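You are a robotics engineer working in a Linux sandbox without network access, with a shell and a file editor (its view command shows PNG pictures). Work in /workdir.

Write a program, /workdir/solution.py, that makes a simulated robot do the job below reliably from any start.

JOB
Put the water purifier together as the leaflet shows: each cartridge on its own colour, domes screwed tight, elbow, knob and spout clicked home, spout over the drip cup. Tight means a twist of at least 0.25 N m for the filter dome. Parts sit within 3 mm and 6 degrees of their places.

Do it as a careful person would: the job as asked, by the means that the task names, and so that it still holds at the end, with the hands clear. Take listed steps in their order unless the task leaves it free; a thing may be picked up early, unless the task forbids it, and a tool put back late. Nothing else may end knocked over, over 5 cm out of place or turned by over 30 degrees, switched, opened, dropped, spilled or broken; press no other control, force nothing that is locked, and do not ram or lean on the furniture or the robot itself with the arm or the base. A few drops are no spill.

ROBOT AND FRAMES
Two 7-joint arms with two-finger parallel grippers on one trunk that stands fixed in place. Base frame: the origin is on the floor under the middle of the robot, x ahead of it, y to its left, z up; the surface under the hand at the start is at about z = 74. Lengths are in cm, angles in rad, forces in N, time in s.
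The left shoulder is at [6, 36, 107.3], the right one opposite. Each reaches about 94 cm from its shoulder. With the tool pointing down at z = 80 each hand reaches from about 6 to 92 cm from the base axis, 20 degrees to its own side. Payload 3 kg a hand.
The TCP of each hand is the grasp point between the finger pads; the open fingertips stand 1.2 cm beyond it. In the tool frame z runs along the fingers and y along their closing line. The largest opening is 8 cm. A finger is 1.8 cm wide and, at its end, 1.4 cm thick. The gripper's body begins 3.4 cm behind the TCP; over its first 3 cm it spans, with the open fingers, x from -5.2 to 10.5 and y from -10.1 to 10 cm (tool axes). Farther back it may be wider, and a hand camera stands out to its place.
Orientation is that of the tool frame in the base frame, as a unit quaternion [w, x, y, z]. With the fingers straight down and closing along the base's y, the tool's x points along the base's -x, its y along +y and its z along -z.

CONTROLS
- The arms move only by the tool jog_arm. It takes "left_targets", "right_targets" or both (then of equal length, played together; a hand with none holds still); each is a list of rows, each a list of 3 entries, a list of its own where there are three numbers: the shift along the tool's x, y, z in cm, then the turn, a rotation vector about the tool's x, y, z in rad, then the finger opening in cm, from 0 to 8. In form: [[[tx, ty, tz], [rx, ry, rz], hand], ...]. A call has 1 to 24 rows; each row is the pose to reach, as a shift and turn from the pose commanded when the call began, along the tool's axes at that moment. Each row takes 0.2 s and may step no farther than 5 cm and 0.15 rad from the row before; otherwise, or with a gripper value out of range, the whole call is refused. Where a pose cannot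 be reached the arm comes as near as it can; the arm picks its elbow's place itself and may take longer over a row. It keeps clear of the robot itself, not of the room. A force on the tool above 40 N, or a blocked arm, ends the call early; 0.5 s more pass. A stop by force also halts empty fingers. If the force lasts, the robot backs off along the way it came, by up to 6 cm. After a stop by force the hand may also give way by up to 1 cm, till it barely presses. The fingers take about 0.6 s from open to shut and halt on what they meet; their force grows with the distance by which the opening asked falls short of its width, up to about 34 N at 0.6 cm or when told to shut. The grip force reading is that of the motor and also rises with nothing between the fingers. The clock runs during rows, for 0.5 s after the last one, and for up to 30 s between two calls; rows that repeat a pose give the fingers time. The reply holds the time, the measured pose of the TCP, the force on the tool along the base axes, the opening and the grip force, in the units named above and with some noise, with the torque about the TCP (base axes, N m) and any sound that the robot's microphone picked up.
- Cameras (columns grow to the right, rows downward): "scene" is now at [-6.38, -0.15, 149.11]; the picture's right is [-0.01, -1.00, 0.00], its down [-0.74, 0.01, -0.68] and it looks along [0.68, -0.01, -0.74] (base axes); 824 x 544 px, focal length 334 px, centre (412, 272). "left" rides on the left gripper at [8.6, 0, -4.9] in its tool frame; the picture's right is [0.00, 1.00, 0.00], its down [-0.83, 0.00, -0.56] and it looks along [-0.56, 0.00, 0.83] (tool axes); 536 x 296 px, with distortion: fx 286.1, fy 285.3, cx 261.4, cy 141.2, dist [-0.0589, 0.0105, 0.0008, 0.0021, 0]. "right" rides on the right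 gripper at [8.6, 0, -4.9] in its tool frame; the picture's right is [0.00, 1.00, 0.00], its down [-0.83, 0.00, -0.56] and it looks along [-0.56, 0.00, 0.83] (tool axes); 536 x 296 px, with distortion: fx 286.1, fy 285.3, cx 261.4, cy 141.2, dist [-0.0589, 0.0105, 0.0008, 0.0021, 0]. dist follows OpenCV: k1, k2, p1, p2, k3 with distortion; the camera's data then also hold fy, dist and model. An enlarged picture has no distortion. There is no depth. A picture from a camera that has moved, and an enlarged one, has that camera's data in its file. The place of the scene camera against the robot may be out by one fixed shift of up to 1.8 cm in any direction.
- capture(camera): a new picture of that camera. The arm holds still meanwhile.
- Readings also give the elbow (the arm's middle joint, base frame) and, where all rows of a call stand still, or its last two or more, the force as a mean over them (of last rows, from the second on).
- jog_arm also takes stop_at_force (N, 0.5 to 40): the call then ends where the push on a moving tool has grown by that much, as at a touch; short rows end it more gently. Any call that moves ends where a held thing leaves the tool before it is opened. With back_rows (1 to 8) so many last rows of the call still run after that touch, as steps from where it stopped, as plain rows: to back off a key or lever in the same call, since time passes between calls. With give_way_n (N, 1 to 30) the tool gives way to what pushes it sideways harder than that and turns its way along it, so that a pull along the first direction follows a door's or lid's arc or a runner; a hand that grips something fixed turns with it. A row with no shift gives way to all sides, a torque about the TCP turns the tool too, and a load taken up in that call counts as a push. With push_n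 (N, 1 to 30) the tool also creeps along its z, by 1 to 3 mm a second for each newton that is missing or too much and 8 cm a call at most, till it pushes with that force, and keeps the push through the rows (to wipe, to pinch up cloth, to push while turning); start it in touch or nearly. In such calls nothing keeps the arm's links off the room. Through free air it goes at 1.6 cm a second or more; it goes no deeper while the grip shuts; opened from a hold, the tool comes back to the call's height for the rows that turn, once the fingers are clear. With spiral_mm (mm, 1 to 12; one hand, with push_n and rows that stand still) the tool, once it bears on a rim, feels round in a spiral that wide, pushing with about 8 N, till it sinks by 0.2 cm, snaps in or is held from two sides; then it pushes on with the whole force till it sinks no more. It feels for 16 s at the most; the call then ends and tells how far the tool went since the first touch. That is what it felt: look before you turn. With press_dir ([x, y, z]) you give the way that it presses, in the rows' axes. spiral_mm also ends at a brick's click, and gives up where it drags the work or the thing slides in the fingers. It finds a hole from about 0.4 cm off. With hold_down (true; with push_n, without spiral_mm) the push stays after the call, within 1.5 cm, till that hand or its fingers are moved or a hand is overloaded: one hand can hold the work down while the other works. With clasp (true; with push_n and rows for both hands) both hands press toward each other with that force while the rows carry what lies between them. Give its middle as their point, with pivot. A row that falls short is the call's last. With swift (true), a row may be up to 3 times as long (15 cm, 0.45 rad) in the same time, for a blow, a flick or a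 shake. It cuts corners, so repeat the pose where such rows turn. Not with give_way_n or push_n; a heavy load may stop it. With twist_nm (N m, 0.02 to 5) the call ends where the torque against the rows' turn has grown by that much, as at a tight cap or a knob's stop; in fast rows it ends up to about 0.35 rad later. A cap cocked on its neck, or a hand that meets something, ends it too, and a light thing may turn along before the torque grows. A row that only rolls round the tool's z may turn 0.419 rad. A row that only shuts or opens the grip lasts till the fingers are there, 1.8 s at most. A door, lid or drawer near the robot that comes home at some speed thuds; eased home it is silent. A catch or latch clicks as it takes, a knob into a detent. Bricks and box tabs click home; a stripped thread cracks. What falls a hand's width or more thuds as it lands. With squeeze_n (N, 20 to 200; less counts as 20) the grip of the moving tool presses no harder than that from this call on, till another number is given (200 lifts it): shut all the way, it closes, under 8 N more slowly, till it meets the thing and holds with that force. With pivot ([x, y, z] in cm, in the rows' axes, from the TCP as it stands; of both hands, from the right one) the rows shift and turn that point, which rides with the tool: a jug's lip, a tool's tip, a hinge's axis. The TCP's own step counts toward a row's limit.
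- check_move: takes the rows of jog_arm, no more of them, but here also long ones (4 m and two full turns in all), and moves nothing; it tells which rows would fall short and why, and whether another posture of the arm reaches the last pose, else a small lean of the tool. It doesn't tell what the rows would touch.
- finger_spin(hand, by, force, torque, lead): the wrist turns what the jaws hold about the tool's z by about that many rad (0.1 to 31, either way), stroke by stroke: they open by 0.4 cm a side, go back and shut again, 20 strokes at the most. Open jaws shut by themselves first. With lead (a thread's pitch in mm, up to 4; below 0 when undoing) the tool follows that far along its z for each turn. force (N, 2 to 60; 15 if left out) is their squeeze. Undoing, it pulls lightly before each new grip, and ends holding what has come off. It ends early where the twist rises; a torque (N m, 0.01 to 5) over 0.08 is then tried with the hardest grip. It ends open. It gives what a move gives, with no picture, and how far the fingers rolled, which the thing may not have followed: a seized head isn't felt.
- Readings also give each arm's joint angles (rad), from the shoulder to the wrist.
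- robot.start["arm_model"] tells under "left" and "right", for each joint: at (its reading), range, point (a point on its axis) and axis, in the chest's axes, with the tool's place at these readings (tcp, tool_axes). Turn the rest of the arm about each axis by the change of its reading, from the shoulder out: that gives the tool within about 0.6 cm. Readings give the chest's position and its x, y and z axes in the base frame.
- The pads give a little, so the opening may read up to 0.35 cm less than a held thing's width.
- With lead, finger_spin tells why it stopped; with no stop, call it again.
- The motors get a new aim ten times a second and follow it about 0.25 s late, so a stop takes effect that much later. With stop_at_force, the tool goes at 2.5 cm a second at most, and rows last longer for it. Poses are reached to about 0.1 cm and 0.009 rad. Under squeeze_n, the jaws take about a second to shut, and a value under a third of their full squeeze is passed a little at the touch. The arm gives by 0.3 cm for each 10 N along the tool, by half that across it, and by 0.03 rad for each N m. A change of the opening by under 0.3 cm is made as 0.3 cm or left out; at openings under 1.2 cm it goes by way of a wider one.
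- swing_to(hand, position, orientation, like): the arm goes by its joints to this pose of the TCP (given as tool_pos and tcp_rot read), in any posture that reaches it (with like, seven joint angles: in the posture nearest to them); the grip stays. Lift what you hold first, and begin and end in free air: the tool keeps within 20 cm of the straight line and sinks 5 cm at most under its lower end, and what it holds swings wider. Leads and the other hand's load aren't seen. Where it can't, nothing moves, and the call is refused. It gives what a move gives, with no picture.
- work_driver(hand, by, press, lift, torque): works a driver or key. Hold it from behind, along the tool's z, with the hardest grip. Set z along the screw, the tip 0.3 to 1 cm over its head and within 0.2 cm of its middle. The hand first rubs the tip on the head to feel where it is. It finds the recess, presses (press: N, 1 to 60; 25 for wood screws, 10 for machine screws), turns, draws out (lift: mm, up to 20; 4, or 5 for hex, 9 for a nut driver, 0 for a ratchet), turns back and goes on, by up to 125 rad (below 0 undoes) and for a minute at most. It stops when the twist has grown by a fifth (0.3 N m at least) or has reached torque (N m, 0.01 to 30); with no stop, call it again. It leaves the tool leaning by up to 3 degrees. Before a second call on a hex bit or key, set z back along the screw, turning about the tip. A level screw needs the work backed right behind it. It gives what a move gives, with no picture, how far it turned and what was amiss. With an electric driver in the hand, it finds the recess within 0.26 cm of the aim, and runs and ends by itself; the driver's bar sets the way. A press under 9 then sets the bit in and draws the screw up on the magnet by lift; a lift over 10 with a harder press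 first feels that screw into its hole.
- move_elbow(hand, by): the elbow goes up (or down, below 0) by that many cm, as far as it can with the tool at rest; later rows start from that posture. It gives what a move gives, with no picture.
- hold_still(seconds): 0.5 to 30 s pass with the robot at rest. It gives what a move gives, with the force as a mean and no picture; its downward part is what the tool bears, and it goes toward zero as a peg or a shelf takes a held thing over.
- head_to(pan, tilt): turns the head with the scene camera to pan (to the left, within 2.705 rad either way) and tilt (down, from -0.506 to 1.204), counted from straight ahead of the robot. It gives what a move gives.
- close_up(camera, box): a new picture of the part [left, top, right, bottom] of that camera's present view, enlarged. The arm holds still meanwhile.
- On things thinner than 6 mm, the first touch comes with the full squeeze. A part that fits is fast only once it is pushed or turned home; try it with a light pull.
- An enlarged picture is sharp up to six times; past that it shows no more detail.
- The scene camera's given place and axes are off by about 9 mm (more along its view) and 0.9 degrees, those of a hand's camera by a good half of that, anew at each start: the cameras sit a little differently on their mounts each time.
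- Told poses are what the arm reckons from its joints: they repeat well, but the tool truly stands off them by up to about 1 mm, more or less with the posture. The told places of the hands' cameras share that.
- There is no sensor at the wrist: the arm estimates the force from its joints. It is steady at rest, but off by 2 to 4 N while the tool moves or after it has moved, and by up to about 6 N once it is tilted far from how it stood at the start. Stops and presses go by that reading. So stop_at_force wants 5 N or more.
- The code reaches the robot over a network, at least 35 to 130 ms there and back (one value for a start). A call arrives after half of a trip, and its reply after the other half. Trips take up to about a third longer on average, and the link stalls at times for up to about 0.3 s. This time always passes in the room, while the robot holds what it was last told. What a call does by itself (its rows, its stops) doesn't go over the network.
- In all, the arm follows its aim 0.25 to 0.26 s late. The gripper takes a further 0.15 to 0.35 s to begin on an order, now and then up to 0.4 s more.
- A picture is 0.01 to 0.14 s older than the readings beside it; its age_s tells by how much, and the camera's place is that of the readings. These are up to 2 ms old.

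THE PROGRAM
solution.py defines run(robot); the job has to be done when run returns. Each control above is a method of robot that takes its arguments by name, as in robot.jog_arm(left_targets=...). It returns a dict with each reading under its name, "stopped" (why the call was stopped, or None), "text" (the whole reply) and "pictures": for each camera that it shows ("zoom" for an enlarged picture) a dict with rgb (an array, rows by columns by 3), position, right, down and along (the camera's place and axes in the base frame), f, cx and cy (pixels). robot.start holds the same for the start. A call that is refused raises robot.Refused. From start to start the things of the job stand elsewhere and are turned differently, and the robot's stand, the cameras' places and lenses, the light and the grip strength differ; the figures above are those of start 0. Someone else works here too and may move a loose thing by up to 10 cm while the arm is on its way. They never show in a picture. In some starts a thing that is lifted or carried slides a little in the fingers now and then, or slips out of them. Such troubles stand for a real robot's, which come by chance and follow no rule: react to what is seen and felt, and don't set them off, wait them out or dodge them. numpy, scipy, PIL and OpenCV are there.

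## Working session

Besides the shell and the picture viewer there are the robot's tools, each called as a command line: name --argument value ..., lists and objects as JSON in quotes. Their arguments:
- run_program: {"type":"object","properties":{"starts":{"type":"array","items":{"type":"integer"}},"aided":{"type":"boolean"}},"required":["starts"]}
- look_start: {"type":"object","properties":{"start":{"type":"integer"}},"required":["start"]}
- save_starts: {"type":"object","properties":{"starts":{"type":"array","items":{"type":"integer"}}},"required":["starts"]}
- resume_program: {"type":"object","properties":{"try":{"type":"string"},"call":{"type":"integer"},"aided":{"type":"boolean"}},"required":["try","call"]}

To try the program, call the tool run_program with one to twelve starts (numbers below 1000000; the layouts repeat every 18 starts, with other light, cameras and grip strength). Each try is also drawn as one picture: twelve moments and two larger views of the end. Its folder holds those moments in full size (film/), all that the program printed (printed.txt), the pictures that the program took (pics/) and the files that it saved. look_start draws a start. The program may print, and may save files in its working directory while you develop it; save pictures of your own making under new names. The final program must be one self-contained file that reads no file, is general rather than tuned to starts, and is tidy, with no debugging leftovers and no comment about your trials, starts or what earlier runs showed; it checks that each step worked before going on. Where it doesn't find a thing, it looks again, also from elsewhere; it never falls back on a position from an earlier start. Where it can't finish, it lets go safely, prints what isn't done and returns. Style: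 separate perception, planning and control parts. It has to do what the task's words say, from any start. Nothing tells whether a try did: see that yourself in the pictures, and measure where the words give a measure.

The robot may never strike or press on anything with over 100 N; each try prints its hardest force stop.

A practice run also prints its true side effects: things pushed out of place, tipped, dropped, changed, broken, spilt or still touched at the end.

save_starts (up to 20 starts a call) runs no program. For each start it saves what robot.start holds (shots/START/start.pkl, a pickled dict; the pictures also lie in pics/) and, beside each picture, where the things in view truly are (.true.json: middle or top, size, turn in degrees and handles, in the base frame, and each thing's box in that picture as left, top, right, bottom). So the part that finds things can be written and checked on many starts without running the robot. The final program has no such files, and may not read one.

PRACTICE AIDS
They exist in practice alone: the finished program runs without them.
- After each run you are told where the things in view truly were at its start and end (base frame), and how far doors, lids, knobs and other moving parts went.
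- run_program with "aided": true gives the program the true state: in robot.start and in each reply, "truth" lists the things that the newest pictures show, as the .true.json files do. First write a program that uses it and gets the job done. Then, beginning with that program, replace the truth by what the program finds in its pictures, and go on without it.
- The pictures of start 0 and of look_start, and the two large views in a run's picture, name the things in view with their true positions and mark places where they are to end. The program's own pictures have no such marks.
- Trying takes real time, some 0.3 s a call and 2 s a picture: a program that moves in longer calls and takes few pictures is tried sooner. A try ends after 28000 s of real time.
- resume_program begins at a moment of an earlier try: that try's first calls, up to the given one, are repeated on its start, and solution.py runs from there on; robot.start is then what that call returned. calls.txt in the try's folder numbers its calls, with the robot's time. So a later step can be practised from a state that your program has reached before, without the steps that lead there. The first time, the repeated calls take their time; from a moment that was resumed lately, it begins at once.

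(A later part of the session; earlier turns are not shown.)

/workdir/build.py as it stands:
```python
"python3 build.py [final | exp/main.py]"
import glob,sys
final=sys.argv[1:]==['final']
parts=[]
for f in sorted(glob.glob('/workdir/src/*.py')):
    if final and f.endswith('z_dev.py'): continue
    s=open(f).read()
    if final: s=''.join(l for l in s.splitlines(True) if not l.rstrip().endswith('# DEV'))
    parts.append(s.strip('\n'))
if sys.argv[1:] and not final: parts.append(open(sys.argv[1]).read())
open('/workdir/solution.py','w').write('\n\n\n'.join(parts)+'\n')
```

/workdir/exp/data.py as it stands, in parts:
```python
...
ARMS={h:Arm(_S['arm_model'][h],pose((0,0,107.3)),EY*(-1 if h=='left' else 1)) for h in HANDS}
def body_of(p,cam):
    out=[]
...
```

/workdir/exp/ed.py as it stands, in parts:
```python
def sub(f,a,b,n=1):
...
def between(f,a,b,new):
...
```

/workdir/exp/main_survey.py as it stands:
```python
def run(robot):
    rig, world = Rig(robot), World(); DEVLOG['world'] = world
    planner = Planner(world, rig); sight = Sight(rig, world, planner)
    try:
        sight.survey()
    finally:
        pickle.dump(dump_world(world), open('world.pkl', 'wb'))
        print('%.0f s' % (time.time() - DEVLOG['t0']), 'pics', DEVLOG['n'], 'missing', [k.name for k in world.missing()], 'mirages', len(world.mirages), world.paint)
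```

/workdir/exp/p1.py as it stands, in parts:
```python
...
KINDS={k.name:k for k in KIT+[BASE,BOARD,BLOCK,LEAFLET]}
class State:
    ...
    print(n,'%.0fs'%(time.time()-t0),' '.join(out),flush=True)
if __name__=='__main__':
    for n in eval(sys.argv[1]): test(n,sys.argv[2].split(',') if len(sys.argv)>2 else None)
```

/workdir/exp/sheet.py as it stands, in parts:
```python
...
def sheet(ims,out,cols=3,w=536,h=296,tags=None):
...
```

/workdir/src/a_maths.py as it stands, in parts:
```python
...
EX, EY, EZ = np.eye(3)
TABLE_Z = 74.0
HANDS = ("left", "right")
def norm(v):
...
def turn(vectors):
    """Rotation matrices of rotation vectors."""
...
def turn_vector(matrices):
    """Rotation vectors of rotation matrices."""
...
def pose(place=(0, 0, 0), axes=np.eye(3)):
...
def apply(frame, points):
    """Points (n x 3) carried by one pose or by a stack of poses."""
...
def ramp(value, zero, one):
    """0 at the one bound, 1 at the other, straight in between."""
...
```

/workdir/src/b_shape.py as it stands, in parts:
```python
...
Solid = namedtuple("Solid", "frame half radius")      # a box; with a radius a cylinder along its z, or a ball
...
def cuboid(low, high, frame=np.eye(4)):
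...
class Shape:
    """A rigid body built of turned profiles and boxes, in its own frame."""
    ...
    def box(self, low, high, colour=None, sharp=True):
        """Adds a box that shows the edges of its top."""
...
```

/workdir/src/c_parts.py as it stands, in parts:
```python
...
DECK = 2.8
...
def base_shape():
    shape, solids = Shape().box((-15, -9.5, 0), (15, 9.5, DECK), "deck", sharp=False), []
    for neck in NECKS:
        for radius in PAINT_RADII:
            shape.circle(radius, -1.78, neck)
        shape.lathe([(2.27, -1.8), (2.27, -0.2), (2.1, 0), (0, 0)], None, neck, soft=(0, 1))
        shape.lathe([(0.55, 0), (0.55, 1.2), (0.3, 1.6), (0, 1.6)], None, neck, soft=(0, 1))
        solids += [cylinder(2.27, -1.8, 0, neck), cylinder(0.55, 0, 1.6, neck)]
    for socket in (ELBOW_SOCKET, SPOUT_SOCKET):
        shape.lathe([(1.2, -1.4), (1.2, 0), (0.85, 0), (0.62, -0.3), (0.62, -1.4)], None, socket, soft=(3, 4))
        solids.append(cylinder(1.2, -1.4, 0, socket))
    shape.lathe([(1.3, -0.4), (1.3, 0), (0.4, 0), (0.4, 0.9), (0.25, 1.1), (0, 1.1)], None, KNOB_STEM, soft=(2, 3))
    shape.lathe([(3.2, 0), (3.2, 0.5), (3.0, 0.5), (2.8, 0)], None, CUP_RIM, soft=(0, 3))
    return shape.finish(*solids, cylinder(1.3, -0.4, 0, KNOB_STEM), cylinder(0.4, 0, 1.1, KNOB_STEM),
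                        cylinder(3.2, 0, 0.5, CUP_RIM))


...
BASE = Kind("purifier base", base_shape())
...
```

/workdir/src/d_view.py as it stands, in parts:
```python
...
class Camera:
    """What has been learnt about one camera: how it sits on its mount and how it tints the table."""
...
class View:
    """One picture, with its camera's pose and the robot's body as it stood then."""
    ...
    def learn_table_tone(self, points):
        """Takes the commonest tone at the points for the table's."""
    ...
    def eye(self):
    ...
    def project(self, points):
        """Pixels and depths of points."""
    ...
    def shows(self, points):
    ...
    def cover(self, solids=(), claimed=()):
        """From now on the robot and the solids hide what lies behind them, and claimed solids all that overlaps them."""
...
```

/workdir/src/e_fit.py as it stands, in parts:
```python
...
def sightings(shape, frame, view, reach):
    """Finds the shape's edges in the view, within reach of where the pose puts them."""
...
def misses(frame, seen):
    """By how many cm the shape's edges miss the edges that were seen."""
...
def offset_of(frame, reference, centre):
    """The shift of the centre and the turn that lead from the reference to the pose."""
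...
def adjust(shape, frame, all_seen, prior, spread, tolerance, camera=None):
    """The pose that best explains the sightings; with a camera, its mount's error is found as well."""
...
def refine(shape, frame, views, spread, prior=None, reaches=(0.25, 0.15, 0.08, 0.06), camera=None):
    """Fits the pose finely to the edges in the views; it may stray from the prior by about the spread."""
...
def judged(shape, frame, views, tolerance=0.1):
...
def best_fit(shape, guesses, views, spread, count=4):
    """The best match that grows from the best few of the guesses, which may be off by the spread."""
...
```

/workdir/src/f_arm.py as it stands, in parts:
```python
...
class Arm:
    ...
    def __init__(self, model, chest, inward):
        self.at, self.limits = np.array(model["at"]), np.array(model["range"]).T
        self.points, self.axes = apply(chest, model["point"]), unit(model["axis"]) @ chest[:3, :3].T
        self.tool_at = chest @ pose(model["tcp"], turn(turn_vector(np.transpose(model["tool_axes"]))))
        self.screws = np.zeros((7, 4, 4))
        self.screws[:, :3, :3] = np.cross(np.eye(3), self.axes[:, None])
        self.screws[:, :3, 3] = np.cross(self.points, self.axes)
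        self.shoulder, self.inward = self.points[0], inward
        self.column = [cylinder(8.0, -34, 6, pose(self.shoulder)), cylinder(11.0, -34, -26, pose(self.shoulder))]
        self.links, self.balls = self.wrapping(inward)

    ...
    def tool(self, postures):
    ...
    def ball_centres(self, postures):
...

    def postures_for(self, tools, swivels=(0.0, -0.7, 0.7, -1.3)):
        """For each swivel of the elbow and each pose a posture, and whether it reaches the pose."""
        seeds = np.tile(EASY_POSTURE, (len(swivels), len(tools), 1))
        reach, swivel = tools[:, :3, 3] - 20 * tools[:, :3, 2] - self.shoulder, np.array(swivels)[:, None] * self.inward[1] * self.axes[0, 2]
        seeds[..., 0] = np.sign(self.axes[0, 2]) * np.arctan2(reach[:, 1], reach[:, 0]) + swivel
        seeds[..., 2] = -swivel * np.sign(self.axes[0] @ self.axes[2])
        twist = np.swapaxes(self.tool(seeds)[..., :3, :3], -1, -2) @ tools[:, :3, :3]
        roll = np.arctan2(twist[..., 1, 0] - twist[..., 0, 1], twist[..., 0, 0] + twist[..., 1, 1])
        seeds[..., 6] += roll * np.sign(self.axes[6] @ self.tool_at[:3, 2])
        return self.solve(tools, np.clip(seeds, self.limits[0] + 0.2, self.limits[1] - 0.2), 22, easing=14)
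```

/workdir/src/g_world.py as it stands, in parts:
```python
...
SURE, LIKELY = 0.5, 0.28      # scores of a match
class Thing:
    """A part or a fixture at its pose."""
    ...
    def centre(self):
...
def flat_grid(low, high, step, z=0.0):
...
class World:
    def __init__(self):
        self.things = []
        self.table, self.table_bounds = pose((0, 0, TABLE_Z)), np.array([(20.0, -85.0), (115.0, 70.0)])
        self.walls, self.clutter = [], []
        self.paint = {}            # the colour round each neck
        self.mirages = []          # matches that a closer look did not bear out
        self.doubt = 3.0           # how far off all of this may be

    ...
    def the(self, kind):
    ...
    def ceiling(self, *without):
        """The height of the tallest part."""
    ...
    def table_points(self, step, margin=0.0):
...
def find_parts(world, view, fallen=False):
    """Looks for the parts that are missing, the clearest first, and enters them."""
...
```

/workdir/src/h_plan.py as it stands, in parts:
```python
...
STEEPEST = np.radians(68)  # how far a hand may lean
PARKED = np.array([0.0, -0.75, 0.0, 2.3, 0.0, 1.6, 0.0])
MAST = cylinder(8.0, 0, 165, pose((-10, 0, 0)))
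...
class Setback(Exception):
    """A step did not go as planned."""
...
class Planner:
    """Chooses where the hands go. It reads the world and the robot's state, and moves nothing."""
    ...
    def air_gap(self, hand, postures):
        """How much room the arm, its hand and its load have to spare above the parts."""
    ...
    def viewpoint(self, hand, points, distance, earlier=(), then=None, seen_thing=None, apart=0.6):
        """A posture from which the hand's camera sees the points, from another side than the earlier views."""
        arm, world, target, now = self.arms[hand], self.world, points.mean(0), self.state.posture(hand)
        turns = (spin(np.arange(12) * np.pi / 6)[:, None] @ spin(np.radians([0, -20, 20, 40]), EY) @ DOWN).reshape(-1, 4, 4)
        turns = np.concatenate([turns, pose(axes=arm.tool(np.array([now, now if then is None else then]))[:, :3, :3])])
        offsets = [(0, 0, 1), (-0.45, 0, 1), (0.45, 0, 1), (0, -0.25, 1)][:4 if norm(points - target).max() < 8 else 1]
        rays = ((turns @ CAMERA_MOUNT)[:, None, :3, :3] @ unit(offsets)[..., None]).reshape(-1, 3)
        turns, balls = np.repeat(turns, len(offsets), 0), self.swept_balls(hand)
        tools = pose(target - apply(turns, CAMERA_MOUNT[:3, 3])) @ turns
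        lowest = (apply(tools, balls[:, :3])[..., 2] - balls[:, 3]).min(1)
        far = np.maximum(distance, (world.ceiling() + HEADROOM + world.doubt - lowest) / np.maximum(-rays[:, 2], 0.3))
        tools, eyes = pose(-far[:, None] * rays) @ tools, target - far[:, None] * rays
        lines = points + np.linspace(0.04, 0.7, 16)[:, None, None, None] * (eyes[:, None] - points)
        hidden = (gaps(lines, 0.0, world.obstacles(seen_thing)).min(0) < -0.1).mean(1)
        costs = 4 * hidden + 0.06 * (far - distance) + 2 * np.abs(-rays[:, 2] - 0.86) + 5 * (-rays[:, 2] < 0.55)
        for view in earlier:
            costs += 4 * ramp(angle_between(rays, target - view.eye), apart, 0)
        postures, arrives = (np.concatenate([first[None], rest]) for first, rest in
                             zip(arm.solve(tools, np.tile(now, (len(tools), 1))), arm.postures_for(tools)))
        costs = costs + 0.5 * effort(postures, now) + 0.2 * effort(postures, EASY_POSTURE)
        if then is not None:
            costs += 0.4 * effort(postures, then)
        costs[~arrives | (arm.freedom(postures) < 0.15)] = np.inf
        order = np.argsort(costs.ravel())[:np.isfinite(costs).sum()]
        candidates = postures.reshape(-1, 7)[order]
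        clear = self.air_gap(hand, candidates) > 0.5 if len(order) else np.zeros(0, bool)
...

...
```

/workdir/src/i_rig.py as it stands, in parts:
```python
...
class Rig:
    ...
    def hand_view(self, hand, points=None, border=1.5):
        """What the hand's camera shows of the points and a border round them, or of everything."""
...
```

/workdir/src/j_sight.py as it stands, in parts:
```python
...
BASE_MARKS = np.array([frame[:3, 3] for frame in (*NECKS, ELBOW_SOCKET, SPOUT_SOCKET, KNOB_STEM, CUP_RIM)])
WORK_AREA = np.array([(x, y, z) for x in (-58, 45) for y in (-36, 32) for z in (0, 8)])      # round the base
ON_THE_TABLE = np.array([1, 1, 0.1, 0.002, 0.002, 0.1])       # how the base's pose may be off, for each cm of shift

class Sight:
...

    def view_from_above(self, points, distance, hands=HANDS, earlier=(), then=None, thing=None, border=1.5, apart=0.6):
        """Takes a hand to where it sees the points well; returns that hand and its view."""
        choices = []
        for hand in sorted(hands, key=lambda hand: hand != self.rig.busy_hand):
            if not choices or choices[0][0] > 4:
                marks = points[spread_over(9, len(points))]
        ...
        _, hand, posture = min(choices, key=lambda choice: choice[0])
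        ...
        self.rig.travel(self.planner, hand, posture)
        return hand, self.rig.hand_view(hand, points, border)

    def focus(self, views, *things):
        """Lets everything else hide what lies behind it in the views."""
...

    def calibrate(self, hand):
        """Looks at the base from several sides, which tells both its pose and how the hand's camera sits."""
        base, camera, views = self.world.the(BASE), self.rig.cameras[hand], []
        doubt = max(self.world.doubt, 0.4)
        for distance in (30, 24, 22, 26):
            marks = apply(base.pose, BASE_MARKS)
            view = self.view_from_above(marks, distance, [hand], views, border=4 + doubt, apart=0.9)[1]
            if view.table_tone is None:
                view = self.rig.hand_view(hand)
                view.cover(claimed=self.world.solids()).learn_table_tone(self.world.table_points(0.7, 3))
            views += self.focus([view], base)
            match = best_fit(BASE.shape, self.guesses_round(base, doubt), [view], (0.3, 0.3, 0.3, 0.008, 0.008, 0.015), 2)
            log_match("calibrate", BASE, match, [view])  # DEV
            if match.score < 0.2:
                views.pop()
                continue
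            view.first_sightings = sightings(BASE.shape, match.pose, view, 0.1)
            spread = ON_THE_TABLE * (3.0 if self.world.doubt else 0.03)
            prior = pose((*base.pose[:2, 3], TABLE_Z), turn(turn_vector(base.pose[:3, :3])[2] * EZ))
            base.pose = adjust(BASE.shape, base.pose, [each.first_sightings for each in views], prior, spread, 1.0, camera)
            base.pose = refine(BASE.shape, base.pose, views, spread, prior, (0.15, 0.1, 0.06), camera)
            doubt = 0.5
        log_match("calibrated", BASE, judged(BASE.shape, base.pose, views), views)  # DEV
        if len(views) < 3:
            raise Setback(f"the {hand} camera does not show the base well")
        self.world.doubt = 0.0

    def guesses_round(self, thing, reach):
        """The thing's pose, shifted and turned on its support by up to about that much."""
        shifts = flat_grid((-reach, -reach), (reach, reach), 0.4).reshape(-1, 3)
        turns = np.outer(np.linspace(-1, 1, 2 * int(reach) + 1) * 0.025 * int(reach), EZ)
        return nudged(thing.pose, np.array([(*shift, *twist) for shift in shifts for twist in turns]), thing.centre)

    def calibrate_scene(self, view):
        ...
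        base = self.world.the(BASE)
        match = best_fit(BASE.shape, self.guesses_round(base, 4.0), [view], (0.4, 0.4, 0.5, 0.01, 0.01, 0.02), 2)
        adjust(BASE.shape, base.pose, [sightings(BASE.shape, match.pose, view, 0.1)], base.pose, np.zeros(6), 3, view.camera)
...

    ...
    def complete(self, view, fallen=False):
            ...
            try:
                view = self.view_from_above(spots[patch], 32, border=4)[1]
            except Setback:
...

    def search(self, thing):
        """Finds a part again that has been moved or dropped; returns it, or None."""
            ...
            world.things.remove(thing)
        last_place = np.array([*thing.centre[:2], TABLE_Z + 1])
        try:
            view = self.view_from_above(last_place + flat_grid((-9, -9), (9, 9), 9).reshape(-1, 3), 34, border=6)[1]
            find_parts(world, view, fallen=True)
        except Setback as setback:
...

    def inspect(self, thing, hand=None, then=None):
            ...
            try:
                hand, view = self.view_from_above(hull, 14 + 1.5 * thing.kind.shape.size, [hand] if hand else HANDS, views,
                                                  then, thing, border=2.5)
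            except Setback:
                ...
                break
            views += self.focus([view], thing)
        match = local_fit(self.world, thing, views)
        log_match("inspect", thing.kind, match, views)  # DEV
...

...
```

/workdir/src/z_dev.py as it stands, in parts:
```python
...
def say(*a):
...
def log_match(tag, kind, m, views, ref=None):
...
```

```bash
cd /workdir; wc -l solution.py src/*.py | tail -12 | tr '\n' ' '; echo; grep -v "find #" runs/015_start40/log.txt | cut -c1-150 | awk '/jog_a|swing/{printf "%s%s%s ",$1,substr($2,1,1),$4;next}{print}'; tail -n 22 runs/015_start37/log.txt | cut -c1-170 | grep -v "find #"
```

```text
    95 src/a_maths.py    213 src/b_shape.py    230 src/c_parts.py    169 src/d_view.py    182 src/e_fit.py    138 src/f_arm.py    266 src/g_world.py    341 src/h_plan.py    182 src/i_rig.py    222 src/j_sight.py     37 src/z_dev.py   4181 total 
   2 fixture #0 purifier base 0.30 sh1.00 e4135599 [67.33, -28.33, 77.11] tilt 0 
   2 fixture #0 leaflet 0.25 sh0.81 e4006895 [98.24, -22.93, 87.05] tilt 60 
5j12 8j6    9 fixture #0 purifier base 0.33 sh1.00 e5135599 [67.29, -28.33, 77.13] tilt 0 
   9 fixture #0 leaflet 0.23 sh1.00 e0188496 [98.38, -20.16, 87.06] tilt 60 
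17j9   18 calibrate #3 purifier base 0.23 sh0.88 e4145269 [63.02, -27.65, 77.85] tilt 0 
22j13   23 calibrate #4 purifier base 0.30 sh0.90 e2373579 [62.31, -27.26, 77.35] tilt 0 
29j22 31j4   32 calibrate #5 purifier base 0.45 sh0.85 e7356599 [62.75, -27.47, 77.38] tilt 0 
35j13   36 calibrate #6 purifier base 0.43 sh0.93 e3788479 [62.72, -27.32, 77.19] tilt 0 
  36 calibrated #6 purifier base 0.36 sh0.93 e3564479 [62.77, -27.33, 77.17] tilt 0 
42j22 44j8 46s[37.34, 49j15   50 calibrate #8 purifier base 0.36 sh1.00 e4165499 [62.7, -27.6, 77.57] tilt 1 
53j9   54 calibrate #9 purifier base 0.24 sh0.99 e5123189 [62.65, -27.26, 77.0] tilt 0 
58j18   59 calibrate #10 purifier base 0.33 sh0.93 e4343489 [62.72, -27.4, 77.09] tilt 0 
63j18   63 calibrate #11 purifier base 0.48 sh0.86 e6564799 [62.68, -27.36, 77.08] tilt 0 
  63 calibrated #11 purifier base 0.37 sh1.00 e4354489 [62.72, -27.35, 77.1] tilt 0 
  65 scene #11 purifier base 0.41 sh1.00 e3472499 [62.72, -27.35, 77.1] tilt 0 
  65 fixture #11 leaflet 0.44 sh1.00 e5871399 [89.39, -20.24, 87.15] tilt 60 
  66 fixture #11 board 0.69 sh1.00 e8987799 [44.32, -28.32, 74.86] tilt 0 
  66 fixture #11 block 0.46 sh1.00 e6382699 [73.81, 1.62, 75.1] tilt 0 
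95j7   97 inspect #13 drip cup 0.44 sh1.00 e9899949 [54.0, -54.83, 74.89] tilt 1 
103j22 106j12 109j13 116j22 119j8  119 inspect #15 filter dome 0.53 sh1.00 e8755889 [58.37, -60.1, 76.82] tilt 91 
122j9 124j6  125 inspect #17 filter dome 0.47 sh1.00 e7645789 [69.72, -58.52, 76.8] tilt 91 
 115     jog_a l 6  [40.06, -44.87, 91.33] F [1.1, 4.7, -0.3] w 8.0 
 122     jog_a l 22  [38.91, -39.26, 93.88] F [-1.0, 2.5, 0.1] w 8.0 
 127     jog_a l 18  [33.25, -46.62, 91.4] F [-2.5, 3.5, -0.5] w 8.0 
 128 inspect #13 filter dome 0.54 sh1.00 e6877589 [39.58, -56.49, 76.79] tilt 90 
```

```bash
cd /workdir/exp; export OMP_NUM_THREADS=1 OPENBLAS_NUM_THREADS=1; cat > ms.py <<'E'
"contact sheet of a run's match pictures: ms.py rundir regex [last n]"
import sys,glob,re,cv2,numpy as np
from sheet import sheet
fs=[f for d in sys.argv[1].split(',') for f in sorted(glob.glob(f'/workdir/runs/{d}*/m/*.jpg')) if re.search(sys.argv[2],f.split('/')[-1])]
fs=fs[-int(sys.argv[3]):] if len(sys.argv)>3 else fs[:24]
sheet([cv2.imread(f)[...,::-1].copy() for f in fs],'/workdir/pics/s.png',min(6,len(fs)),300,300); print(len(fs))
E
cat >> p1.py <<'E'
def load_world(d):
    W=World(); W.doubt=0
    W.things=[Thing(KINDS[k],T) for k,T in d['things']]; W.table=d['table']; W.table_bounds=d['bounds']; W.walls=[Solid(*s) for s in d['walls']]; W.clutter=[Solid(*s) for s in d['clutter']]
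    for t,h in zip(W.things,d.get('homes',[])): t.home=h
    return W
def load_view(run,n):
    d=pickle.load(open(glob.glob(f'/workdir/runs/{run}*/v/{n:03d}.pkl')[0],'rb')); d['rgb']=cv2.imdecode(d['jpg'],1); cam=Camera(); cam.mount_error=d['mount']; cam.table_tone=d['tone']
    S=State(); S.q=d['q']; W=load_world(d['world']); return View(d,cam,body_of(d,d['cam'])),W,S,d
E
python3 - <<'E'
import re
s=open('p1.py').read(); m=s[s.index("if __name__"):s.index("def load_world")]; open('p1.py','w').write(s.replace(m,'')+m)
from p1 import *
v,W,S,d=load_view('015_start37',13); P=Planner(W,S); print(S.q); arm=ARMS['left']
r=np.linspace(S.q['left'],PARKED,12); print(P.air_gap('left',r)); print(arm.tool(r)[:,:3,3]); print(W.ceiling(),W.clutter)
E
python3 ms.py 015_start40 "calib|scene|inspect"
```

```text
{'left': array([ 1.203,  1.157, -0.066,  0.792,  0.803,  0.887,  1.812]), 'right': array([-0.002, -0.752,  0.002,  2.302,  0.002,  1.597, -0.005])}
[ 1.643 -2.135 -2.421  2.188  4.     4.     4.     4.     4.     4.     4.     4.   ]
[[ 33.259 -46.666  91.469]
 [ 41.076 -41.728  97.847]
 [ 47.644 -35.202 103.849]
 [ 52.694 -27.418 109.332]
 [ 56.053 -18.76  114.169]
 [ 57.647  -9.628 118.252]
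 [ 57.506  -0.422 121.501]
 [ 55.752   8.493 123.86 ]
 [ 52.583  16.801 125.303]
 [ 48.259  24.255 125.835]
 [ 43.076  30.684 125.487]
 [ 37.343  36.    124.322]]
86.4 []
19
```

View /workdir/pics/s.png

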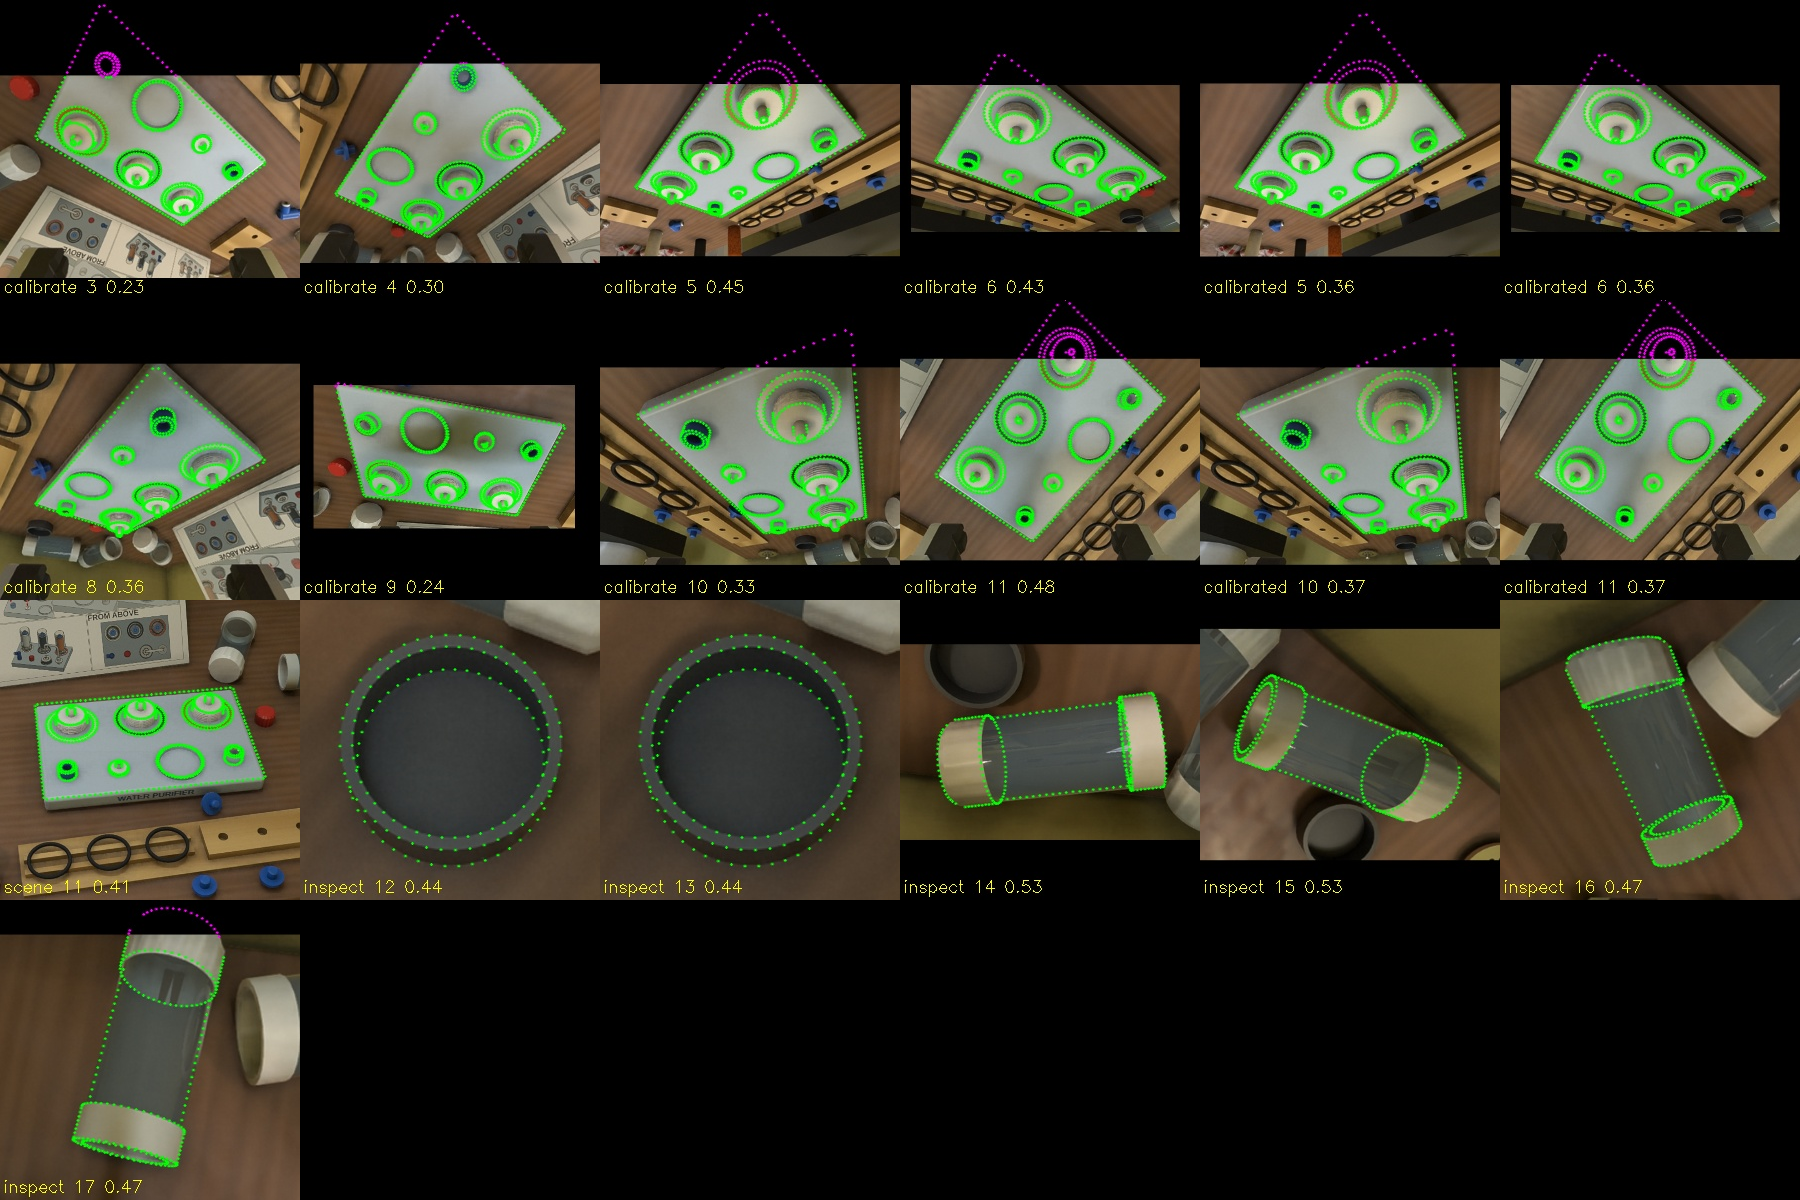

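```bash
cd /workdir/exp; export OMP_NUM_THREADS=1 OPENBLAS_NUM_THREADS=1; python3 - <<'E'
from ed import *
sub('f_arm.py',"np.array(swivels)[:, None] * self.inward[1] * self.axes[0, 2]","np.array(swivels)[:, None]")
sub('f_arm.py',"        self.shoulder, self.inward = self.points[0], inward\n","        self.shoulder = self.points[0]\n")
sub('f_arm.py','swivels=(0.0, -0.7, 0.7, -1.3)','swivels=(0.0, -0.7, 0.7, 1.3)')
sub('h_plan.py','PARKED = np.array([0.0, -0.75, 0.0, 2.3, 0.0, 1.6, 0.0])','PARKED = np.array([0.0, -0.9, 0.0, 1.9, 0.0, 1.1, -0.8])')
sub('h_plan.py','''        if then is not None:
            costs += 0.4''','''        costs += 0.08 * max(norm(target[:2] - arm.shoulder[:2]) - 65, 0)
        if then is not None:
            costs += 0.4''')
sub('h_plan.py','costs += 4 * ramp(angle_between','costs += 6 * ramp(angle_between')
sub('c_parts.py','''    shape, solids = Shape().box((-15, -9.5, 0), (15, 9.5, DECK), "deck", sharp=False), []''','''    shape = Shape(blur=0.15).box((-14.85, -9.35, 0), (14.85, 9.35, DECK), "deck", sharp=False)
    solids = [cuboid((-15, -9.5, 0), (15, 9.5, DECK - 0.2))]''')
sub('g_world.py','self.doubt = 3.0 ','self.doubt = 4.0 ')
sub('j_sight.py','choices[0][0] > 4','choices[0][0] > 2.5')
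between('j_sight.py','    def calibrate(self','    def guesses_round','''    def calibrate(self, hand):
        """Looks at the base from several sides, which tells both its pose and how the hand's camera sits."""
        world, camera = self.world, self.rig.cameras[hand]
        base, doubt, views, close_ups, seen = world.the(BASE), max(1.5 * world.doubt, 0.5), [], [], []
        spread = ON_THE_TABLE * (3.0 if world.doubt else 0.04)
        for distance in (30, 22, 22, 24, 26, 28):
            self.view_from_above(apply(base.pose, BASE_MARKS), distance, [hand], views, apart=1.0)
            view = self.rig.hand_view(hand)
            if view.table_tone is None:
                view.cover(claimed=world.solids()).learn_table_tone(world.table_points(0.7, 3))
            views += self.focus([view], base)
            match = best_fit(BASE.shape, self.guesses_round(base, doubt), [view], (0.3, 0.3, 0.3, 0.008, 0.008, 0.015), 3)
            log_match("calibrate", BASE, match, [view])  # DEV
            if match.score < LIKELY:
                continue
            marks = apply(match.pose, BASE_MARKS)
            marks = marks[view.shows(marks)]
            for mark in marks[np.argsort(view.project(marks)[0][:, 0])][np.unique([0, len(marks) // 2, len(marks) - 1])]:
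                close_ups += self.focus([self.rig.hand_view(hand, mark[None], 4.5)], base)
                near = refine(BASE.shape, match.pose, close_ups[-1:], (0.1, 0.1, 0.1, 0.002, 0.002, 0.004), reaches=(0.12, 0.08))
                seen.append(sightings(BASE.shape, near, close_ups[-1], 0.06))
            prior = pose((*base.pose[:2, 3], TABLE_Z), turn(turn_vector(base.pose[:3, :3])[2] * EZ))
            base.pose, doubt = adjust(BASE.shape, base.pose, seen, prior, spread, 1.0, camera), 1.0
            if len(close_ups) >= 11:
                base.pose = refine(BASE.shape, base.pose, close_ups, spread, prior, (0.12, 0.08, 0.06), camera)
                log_match("calibrated", BASE, judged(BASE.shape, base.pose, close_ups), close_ups)  # DEV
                say("mount", offset_of(camera.mount_error, np.eye(4), np.zeros(3)).round(3), "rms", [round(float(np.median(np.abs(misses(base.pose, s)))), 3) for s in seen])  # DEV
                world.doubt = 0.0
                return
        raise Setback(f"the {hand} camera does not show the base well")

''')
sub('j_sight.py','ON_THE_TABLE = np.array([1, 1, 0.1, 0.002, 0.002, 0.1])','ON_THE_TABLE = np.array([1, 1, 0.01, 3e-4, 3e-4, 0.1])')
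sub('j_sight.py','self.guesses_round(base, 4.0)','self.guesses_round(base, 6.0)')
sub('j_sight.py','''        """Takes a hand to where it sees the points well; returns that hand and its view."""''','''        """Takes a hand to where it sees the points well; returns that hand."""''')
sub('j_sight.py','def view_from_above(self, points, distance, hands=HANDS, earlier=(), then=None, thing=None, border=1.5, apart=0.6):','def go_and_look(self, points, distance, hands=HANDS, earlier=(), then=None, thing=None, apart=0.6):')
sub('j_sight.py','        return hand, self.rig.hand_view(hand, points, border)','        return hand')
sub('j_sight.py','''            self.view_from_above(apply(base.pose, BASE_MARKS), distance, [hand], views, apart=1.0)
            view = self.rig.hand_view(hand)''','''            view = self.rig.hand_view(self.go_and_look(apply(base.pose, BASE_MARKS), distance, [hand], views, apart=1.0))''')
sub('j_sight.py','self.view_from_above(spots[patch], 32, border=4)[1]','self.rig.hand_view(self.go_and_look(spots[patch], 32), spots[patch], 4)')
sub('j_sight.py','''        last_place = np.array([*thing.centre[:2], TABLE_Z + 1])
        try:
            view = self.view_from_above(last_place + flat_grid((-9, -9), (9, 9), 9).reshape(-1, 3), 34, border=6)[1]
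            find_parts(world, view, fallen=True)''','''        around = flat_grid(thing.centre - 9, thing.centre + 9, 9, TABLE_Z + 1).reshape(-1, 3)
        try:
            find_parts(world, self.rig.hand_view(self.go_and_look(around, 34), around, 6), fallen=True)''')
sub('j_sight.py','''                hand, view = self.view_from_above(hull, 14 + 1.5 * thing.kind.shape.size, [hand] if hand else HANDS, views,
                                                  then, thing, border=2.5)''','''                hand = self.go_and_look(hull, 14 + 1.5 * thing.kind.shape.size, [hand] if hand else HANDS, views, then, thing)''')
sub('j_sight.py','views += self.focus([view], thing)\n        match = local','views += self.focus([self.rig.hand_view(hand, hull, 2.5)], thing)\n        match = local')
from p1 import *
for h in HANDS: print(ARMS[h].tool(PARKED)[:3,3], ARMS[h].ball_centres(PARKED)[[6,15]])
E
cd ..; python3 build.py exp/main_survey.py
```

```text
[ 36.536  35.996 158.247] [[-13.625  35.999 133.407]
 [ 14.22   35.999 161.094]]
[ 36.55  -35.998 158.239] [[-13.625 -36.002 133.408]
 [ 14.237 -35.994 161.091]]
```

run_program --starts '[36,37,38,39]' --aided true

```text
start 36: the program crashed; ended at 11 s after 15 calls; force stops 0; side effects: none; picture: runs/016_start36/film.png
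truly, at the start (base frame, cm): purifier base middle [73.1, -6.0, 77.1], turned -80.0 degrees; sealing ring middle [49.5, -4.1, 75.7], turned -77.0 degrees; sediment cartridge middle [46.7, 11.9, 78.2], turned -172.0 degrees; cartridge stopper middle [60.4, -24.0, 75.2], turned 4.0 degrees; sealing ring middle [51.1, -11.4, 75.7], turned -77.0 degrees; carbon cartridge middle [72.1, 24.7, 78.2], turned 114.0 degrees; cartridge stopper middle [55.1, -41.7, 75.9], turned -144.0 degrees; sealing ring middle [52.8, -18.7, 75.7], turned -77.0 degrees; mineral cartridge middle [52.5, 19.2, 78.2], turned 111.0 degrees; cartridge stopper middle [76.6, -33.1, 75.3], turned 139.0 degrees; drip cup middle [82.1, -41.1, 74.9], turned -83.0 degrees; drip grid middle [69.6, -38.9, 75.1], turned 124.0 degrees; filter dome middle [65.7, -29.5, 80.2], turned -81.0 degrees; filter dome middle [74.9, -26.2, 80.2], turned -86.0 degrees; filter dome middle [92.5, -29.8, 76.7], turned -101.0 degrees; hose elbow middle [63.4, 11.4, 75.0], turned 76.0 degrees
truly, at the end (base frame, cm): purifier base middle [73.1, -6.0, 77.1], turned -80.0 degrees; sealing ring middle [49.5, -4.1, 75.7], turned -77.0 degrees; sediment cartridge middle [46.7, 11.9, 78.2], turned -172.0 degrees; cartridge stopper middle [60.4, -24.0, 75.2], turned 4.0 degrees; sealing ring middle [51.1, -11.4, 75.7], turned -77.0 degrees; carbon cartridge middle [72.1, 24.7, 78.2], turned 114.0 degrees; cartridge stopper middle [55.1, -41.7, 75.9], turned -144.0 degrees; sealing ring middle [52.8, -18.7, 75.7], turned -77.0 degrees; mineral cartridge middle [52.5, 19.2, 78.2], turned 111.0 degrees; drip cup middle [82.1, -41.1, 74.9], turned -83.0 degrees; drip grid middle [69.6, -38.9, 75.1], turned 124.0 degrees;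 filter dome middle [65.7, -29.5, 80.2], turned -81.0 degrees; filter dome middle [74.9, -26.2, 80.2], turned -86.0 degrees; filter dome middle [92.5, -29.8, 76.7], turned -101.0 degrees; hose elbow middle [63.4, 11.4, 75.0], turned 76.0 degrees; curved spout middle [60.4, 23.1, 75.3], turned -78.0 degrees
20 s pics 1 missing ['white cartridge', 'black cartridge', 'orange cartridge', 'filter dome', 'filter dome', 'filter dome', 'sealing ring', 'sealing ring', 'sealing ring', 'hose elbow', 'stopper', 'stopper', 'stopper', 'knob', 'drip cup', 'drip grid', 'spout'] mirages 0 {}
Traceback (most recent call last):
  File "solution.py", line 2105, in run
    sight.survey()
    ~~~~~~~~~~~~^^
  File "solution.py", line 1940, in survey
    self.calibrate(hand)
    ~~~~~~~~~~~~~~^^^^^^
  File "solution.py", line 1892, in calibrate
    view = self.rig.hand_view(self.go_and_look(apply(base.pose, BASE_MARKS), distance, [hand], views, apart=1.0))
                              ~~~~~~~~~~~~~~~~^^^^^^^^^^^^^^^^^^^^^^^^^^^^^^^^^^^^^^^^^^^^^^^^^^^^^^^^^^^^^^^^^^
  File "solution.py", line 1864, in go_and_look
    raise Setback("no place to look from")
<run_path>.Setback: no place to look from

start 37: the program crashed; ended at 14 s after 17 calls; force stops 0; side effects: none; picture: runs/016_start37/film.png
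truly, at the start (base frame, cm): purifier base middle [52.2, -32.4, 77.1], turned -102.0 degrees; sealing ring middle [34.6, -16.5, 75.7], turned -102.0 degrees; sediment cartridge middle [38.4, 1.9, 78.2], turned -177.0 degrees; cartridge stopper middle [23.4, -31.2, 75.3], turned 167.0 degrees; sealing ring middle [33.0, -23.9, 75.7], turned -102.0 degrees; carbon cartridge middle [32.4, -7.2, 78.2], turned 146.0 degrees; cartridge stopper middle [38.5, -30.9, 75.3], turned 67.0 degrees; sealing ring middle [31.4, -31.2, 75.7], turned -102.0 degrees; mineral cartridge middle [41.3, -9.6, 78.2], turned -113.0 degrees; drip cup middle [37.4, -65.7, 74.9], turned -29.0 degrees; filter dome middle [48.8, -68.4, 76.7], turned -121.0 degrees; filter dome middle [39.6, -56.6, 76.7], turned -170.0 degrees; filter dome middle [57.4, -60.1, 76.7], turned -95.0 degrees; hose elbow middle [59.9, 3.1, 75.0], turned 61.0 degrees; curved spout middle [71.6, -2.4, 75.3], turned 173.0 degrees; tap knob middle [22.3, -37.2, 75.0], turned 178.0 degrees
truly, at the end (base frame, cm): purifier base middle [52.2, -32.4, 77.1], turned -102.0 degrees; sealing ring middle [34.6, -16.5, 75.7], turned -102.0 degrees; sediment cartridge middle [38.4, 1.9, 78.2], turned -177.0 degrees; cartridge stopper middle [23.4, -31.2, 75.3], turned 167.0 degrees; sealing ring middle [33.0, -23.9, 75.7], turned -102.0 degrees; carbon cartridge middle [32.4, -7.2, 78.2], turned 146.0 degrees; cartridge stopper middle [38.5, -30.9, 75.3], turned 67.0 degrees; sealing ring middle [31.4, -31.2, 75.7], turned -102.0 degrees; mineral cartridge middle [41.3, -9.6, 78.2], turned -113.0 degrees; drip cup middle [37.4, -65.7, 74.9], turned -29.0 degrees; filter dome middle [48.8, -68.4, 76.7], turned -121.0 degrees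; filter dome middle [39.6, -56.6, 76.7], turned -170.0 degrees; filter dome middle [57.4, -60.1, 76.7], turned -95.0 degrees; hose elbow middle [59.9, 3.1, 75.0], turned 61.0 degrees; curved spout middle [71.6, -2.4, 75.3], turned 173.0 degrees; tap knob middle [22.3, -37.2, 75.0], turned 178.0 degrees
23 s pics 1 missing ['white cartridge', 'black cartridge', 'orange cartridge', 'filter dome', 'filter dome', 'filter dome', 'sealing ring', 'sealing ring', 'sealing ring', 'hose elbow', 'stopper', 'stopper', 'stopper', 'knob', 'drip cup', 'drip grid', 'spout'] mirages 0 {}
Traceback (most recent call last):
  File "solution.py", line 2105, in run
    sight.survey()
    ~~~~~~~~~~~~^^
  File "solution.py", line 1940, in survey
    self.calibrate(hand)
    ~~~~~~~~~~~~~~^^^^^^
  File "solution.py", line 1892, in calibrate
    view = self.rig.hand_view(self.go_and_look(apply(base.pose, BASE_MARKS), distance, [hand], views, apart=1.0))
                              ~~~~~~~~~~~~~~~~^^^^^^^^^^^^^^^^^^^^^^^^^^^^^^^^^^^^^^^^^^^^^^^^^^^^^^^^^^^^^^^^^^
  File "solution.py", line 1864, in go_and_look
    raise Setback("no place to look from")
<run_path>.Setback: no place to look from

start 38: the program crashed; ended at 11 s after 16 calls; force stops 0; side effects: none; picture: runs/016_start38/film.png
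truly, at the start (base frame, cm): purifier base middle [67.0, -18.6, 77.1], turned -94.0 degrees; sealing ring middle [51.6, -3.9, 75.7], turned -97.0 degrees; sediment cartridge middle [53.0, 14.5, 78.2], turned -60.0 degrees; cartridge stopper middle [43.1, -4.1, 75.3], turned 176.0 degrees; sealing ring middle [50.8, -11.4, 75.7], turned -97.0 degrees; carbon cartridge middle [55.4, 6.6, 78.2], turned -165.0 degrees; cartridge stopper middle [40.9, -41.4, 75.3], turned -132.0 degrees; sealing ring middle [49.9, -18.8, 75.7], turned -97.0 degrees; mineral cartridge middle [67.2, 14.5, 78.2], turned -165.0 degrees; cartridge stopper middle [54.2, -25.7, 75.3], turned -98.0 degrees; drip cup middle [61.2, -53.1, 74.9], turned 4.0 degrees; drip grid middle [38.5, -50.4, 75.1], turned -1.0 degrees; filter dome middle [47.2, -52.4, 76.7], turned -125.0 degrees; filter dome middle [65.2, -43.5, 76.7], turned -118.0 degrees; filter dome middle [78.6, -44.4, 76.7], turned -165.0 degrees; hose elbow middle [43.4, 6.3, 75.0], turned -107.0 degrees
truly, at the end (base frame, cm): purifier base middle [67.0, -18.6, 77.1], turned -94.0 degrees; sealing ring middle [51.6, -3.9, 75.7], turned -97.0 degrees; sediment cartridge middle [53.0, 14.5, 78.2], turned -60.0 degrees; cartridge stopper middle [43.1, -4.1, 75.3], turned 176.0 degrees; sealing ring middle [50.8, -11.4, 75.7], turned -97.0 degrees; carbon cartridge middle [55.4, 6.6, 78.2], turned -165.0 degrees; cartridge stopper middle [40.9, -41.4, 75.3], turned -132.0 degrees; sealing ring middle [49.9, -18.8, 75.7], turned -97.0 degrees; mineral cartridge middle [67.2, 14.5, 78.2], turned -165.0 degrees; cartridge stopper middle [54.2, -25.7, 75.3], turned -98.0 degrees; drip cup middle [61.2, -53.1, 74.9], turned 4.0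 degrees; drip grid middle [38.5, -50.4, 75.1], turned -1.0 degrees; filter dome middle [47.2, -52.4, 76.7], turned -125.0 degrees; filter dome middle [65.2, -43.5, 76.7], turned -118.0 degrees; filter dome middle [78.6, -44.4, 76.7], turned -165.0 degrees; hose elbow middle [43.4, 6.3, 75.0], turned -107.0 degrees
20 s pics 1 missing ['white cartridge', 'black cartridge', 'orange cartridge', 'filter dome', 'filter dome', 'filter dome', 'sealing ring', 'sealing ring', 'sealing ring', 'hose elbow', 'stopper', 'stopper', 'stopper', 'knob', 'drip cup', 'drip grid', 'spout'] mirages 0 {}
Traceback (most recent call last):
  File "solution.py", line 2105, in run
    sight.survey()
    ~~~~~~~~~~~~^^
  File "solution.py", line 1940, in survey
    self.calibrate(hand)
    ~~~~~~~~~~~~~~^^^^^^
  File "solution.py", line 1892, in calibrate
    view = self.rig.hand_view(self.go_and_look(apply(base.pose, BASE_MARKS), distance, [hand], views, apart=1.0))
                              ~~~~~~~~~~~~~~~~^^^^^^^^^^^^^^^^^^^^^^^^^^^^^^^^^^^^^^^^^^^^^^^^^^^^^^^^^^^^^^^^^^
  File "solution.py", line 1864, in go_and_look
    raise Setback("no place to look from")
<run_path>.Setback: no place to look from

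start 39: the program crashed; ended at 11 s after 16 calls; force stops 0; side effects: none; picture: runs/016_start39/film.png
truly, at the start (base frame, cm): purifier base middle [56.2, -10.0, 77.1], turned -85.0 degrees; sealing ring middle [37.6, 2.2, 75.7], turned -82.0 degrees; sediment cartridge middle [39.6, 18.6, 78.2], turned -139.0 degrees; cartridge stopper middle [31.2, -2.4, 75.3], turned -151.0 degrees; sealing ring middle [38.7, -5.2, 75.7], turned -82.0 degrees; carbon cartridge middle [53.6, 26.5, 78.2], turned -126.0 degrees; cartridge stopper middle [35.1, -28.7, 75.3], turned 131.0 degrees; sealing ring middle [39.8, -12.7, 75.7], turned -82.0 degrees; mineral cartridge middle [34.1, 12.1, 78.2], turned -5.0 degrees; cartridge stopper middle [61.7, -31.0, 75.3], turned -37.0 degrees; drip cup middle [56.4, -43.2, 74.9], turned 56.0 degrees; drip grid middle [45.9, -43.8, 75.1], turned -17.0 degrees; filter dome middle [54.5, -34.6, 80.2], turned -88.0 degrees; filter dome middle [65.5, -41.5, 76.7], turned 12.0 degrees; filter dome middle [73.9, -33.8, 76.7], turned -2.0 degrees; hose elbow middle [70.2, -9.1, 75.0], turned -74.0 degrees
truly, at the end (base frame, cm): purifier base middle [56.2, -10.0, 77.1], turned -85.0 degrees; sealing ring middle [37.6, 2.2, 75.7], turned -82.0 degrees; sediment cartridge middle [39.6, 18.6, 78.2], turned -139.0 degrees; cartridge stopper middle [31.2, -2.4, 75.3], turned -151.0 degrees; sealing ring middle [38.7, -5.2, 75.7], turned -82.0 degrees; carbon cartridge middle [53.6, 26.5, 78.2], turned -126.0 degrees; cartridge stopper middle [35.1, -28.7, 75.3], turned 131.0 degrees; sealing ring middle [39.8, -12.7, 75.7], turned -82.0 degrees; mineral cartridge middle [34.1, 12.1, 78.2], turned -5.0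 degrees; cartridge stopper middle [61.7, -31.0, 75.3], turned -37.0 degrees; drip cup middle [56.4, -43.2, 74.9], turned 56.0 degrees; drip grid middle [45.9, -43.8, 75.1], turned -17.0 degrees; filter dome middle [54.5, -34.6, 80.2], turned -88.0 degrees; filter dome middle [65.5, -41.5, 76.7], turned 12.0 degrees; filter dome middle [73.9, -33.8, 76.7], turned -2.0 degrees; hose elbow middle [70.2, -9.1, 75.0], turned -74.0 degrees
23 s pics 1 missing ['white cartridge', 'black cartridge', 'orange cartridge', 'filter dome', 'filter dome', 'filter dome', 'sealing ring', 'sealing ring', 'sealing ring', 'hose elbow', 'stopper', 'stopper', 'stopper', 'knob', 'drip cup', 'drip grid', 'spout'] mirages 0 {}
Traceback (most recent call last):
  File "solution.py", line 2105, in run
    sight.survey()
    ~~~~~~~~~~~~^^
  File "solution.py", line 1940, in survey
    self.calibrate(hand)
    ~~~~~~~~~~~~~~^^^^^^
  File "solution.py", line 1892, in calibrate
    view = self.rig.hand_view(self.go_and_look(apply(base.pose, BASE_MARKS), distance, [hand], views, apart=1.0))
                              ~~~~~~~~~~~~~~~~^^^^^^^^^^^^^^^^^^^^^^^^^^^^^^^^^^^^^^^^^^^^^^^^^^^^^^^^^^^^^^^^^^
  File "solution.py", line 1864, in go_and_look
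    raise Setback("no place to look from")
<run_path>.Setback: no place to look from
```

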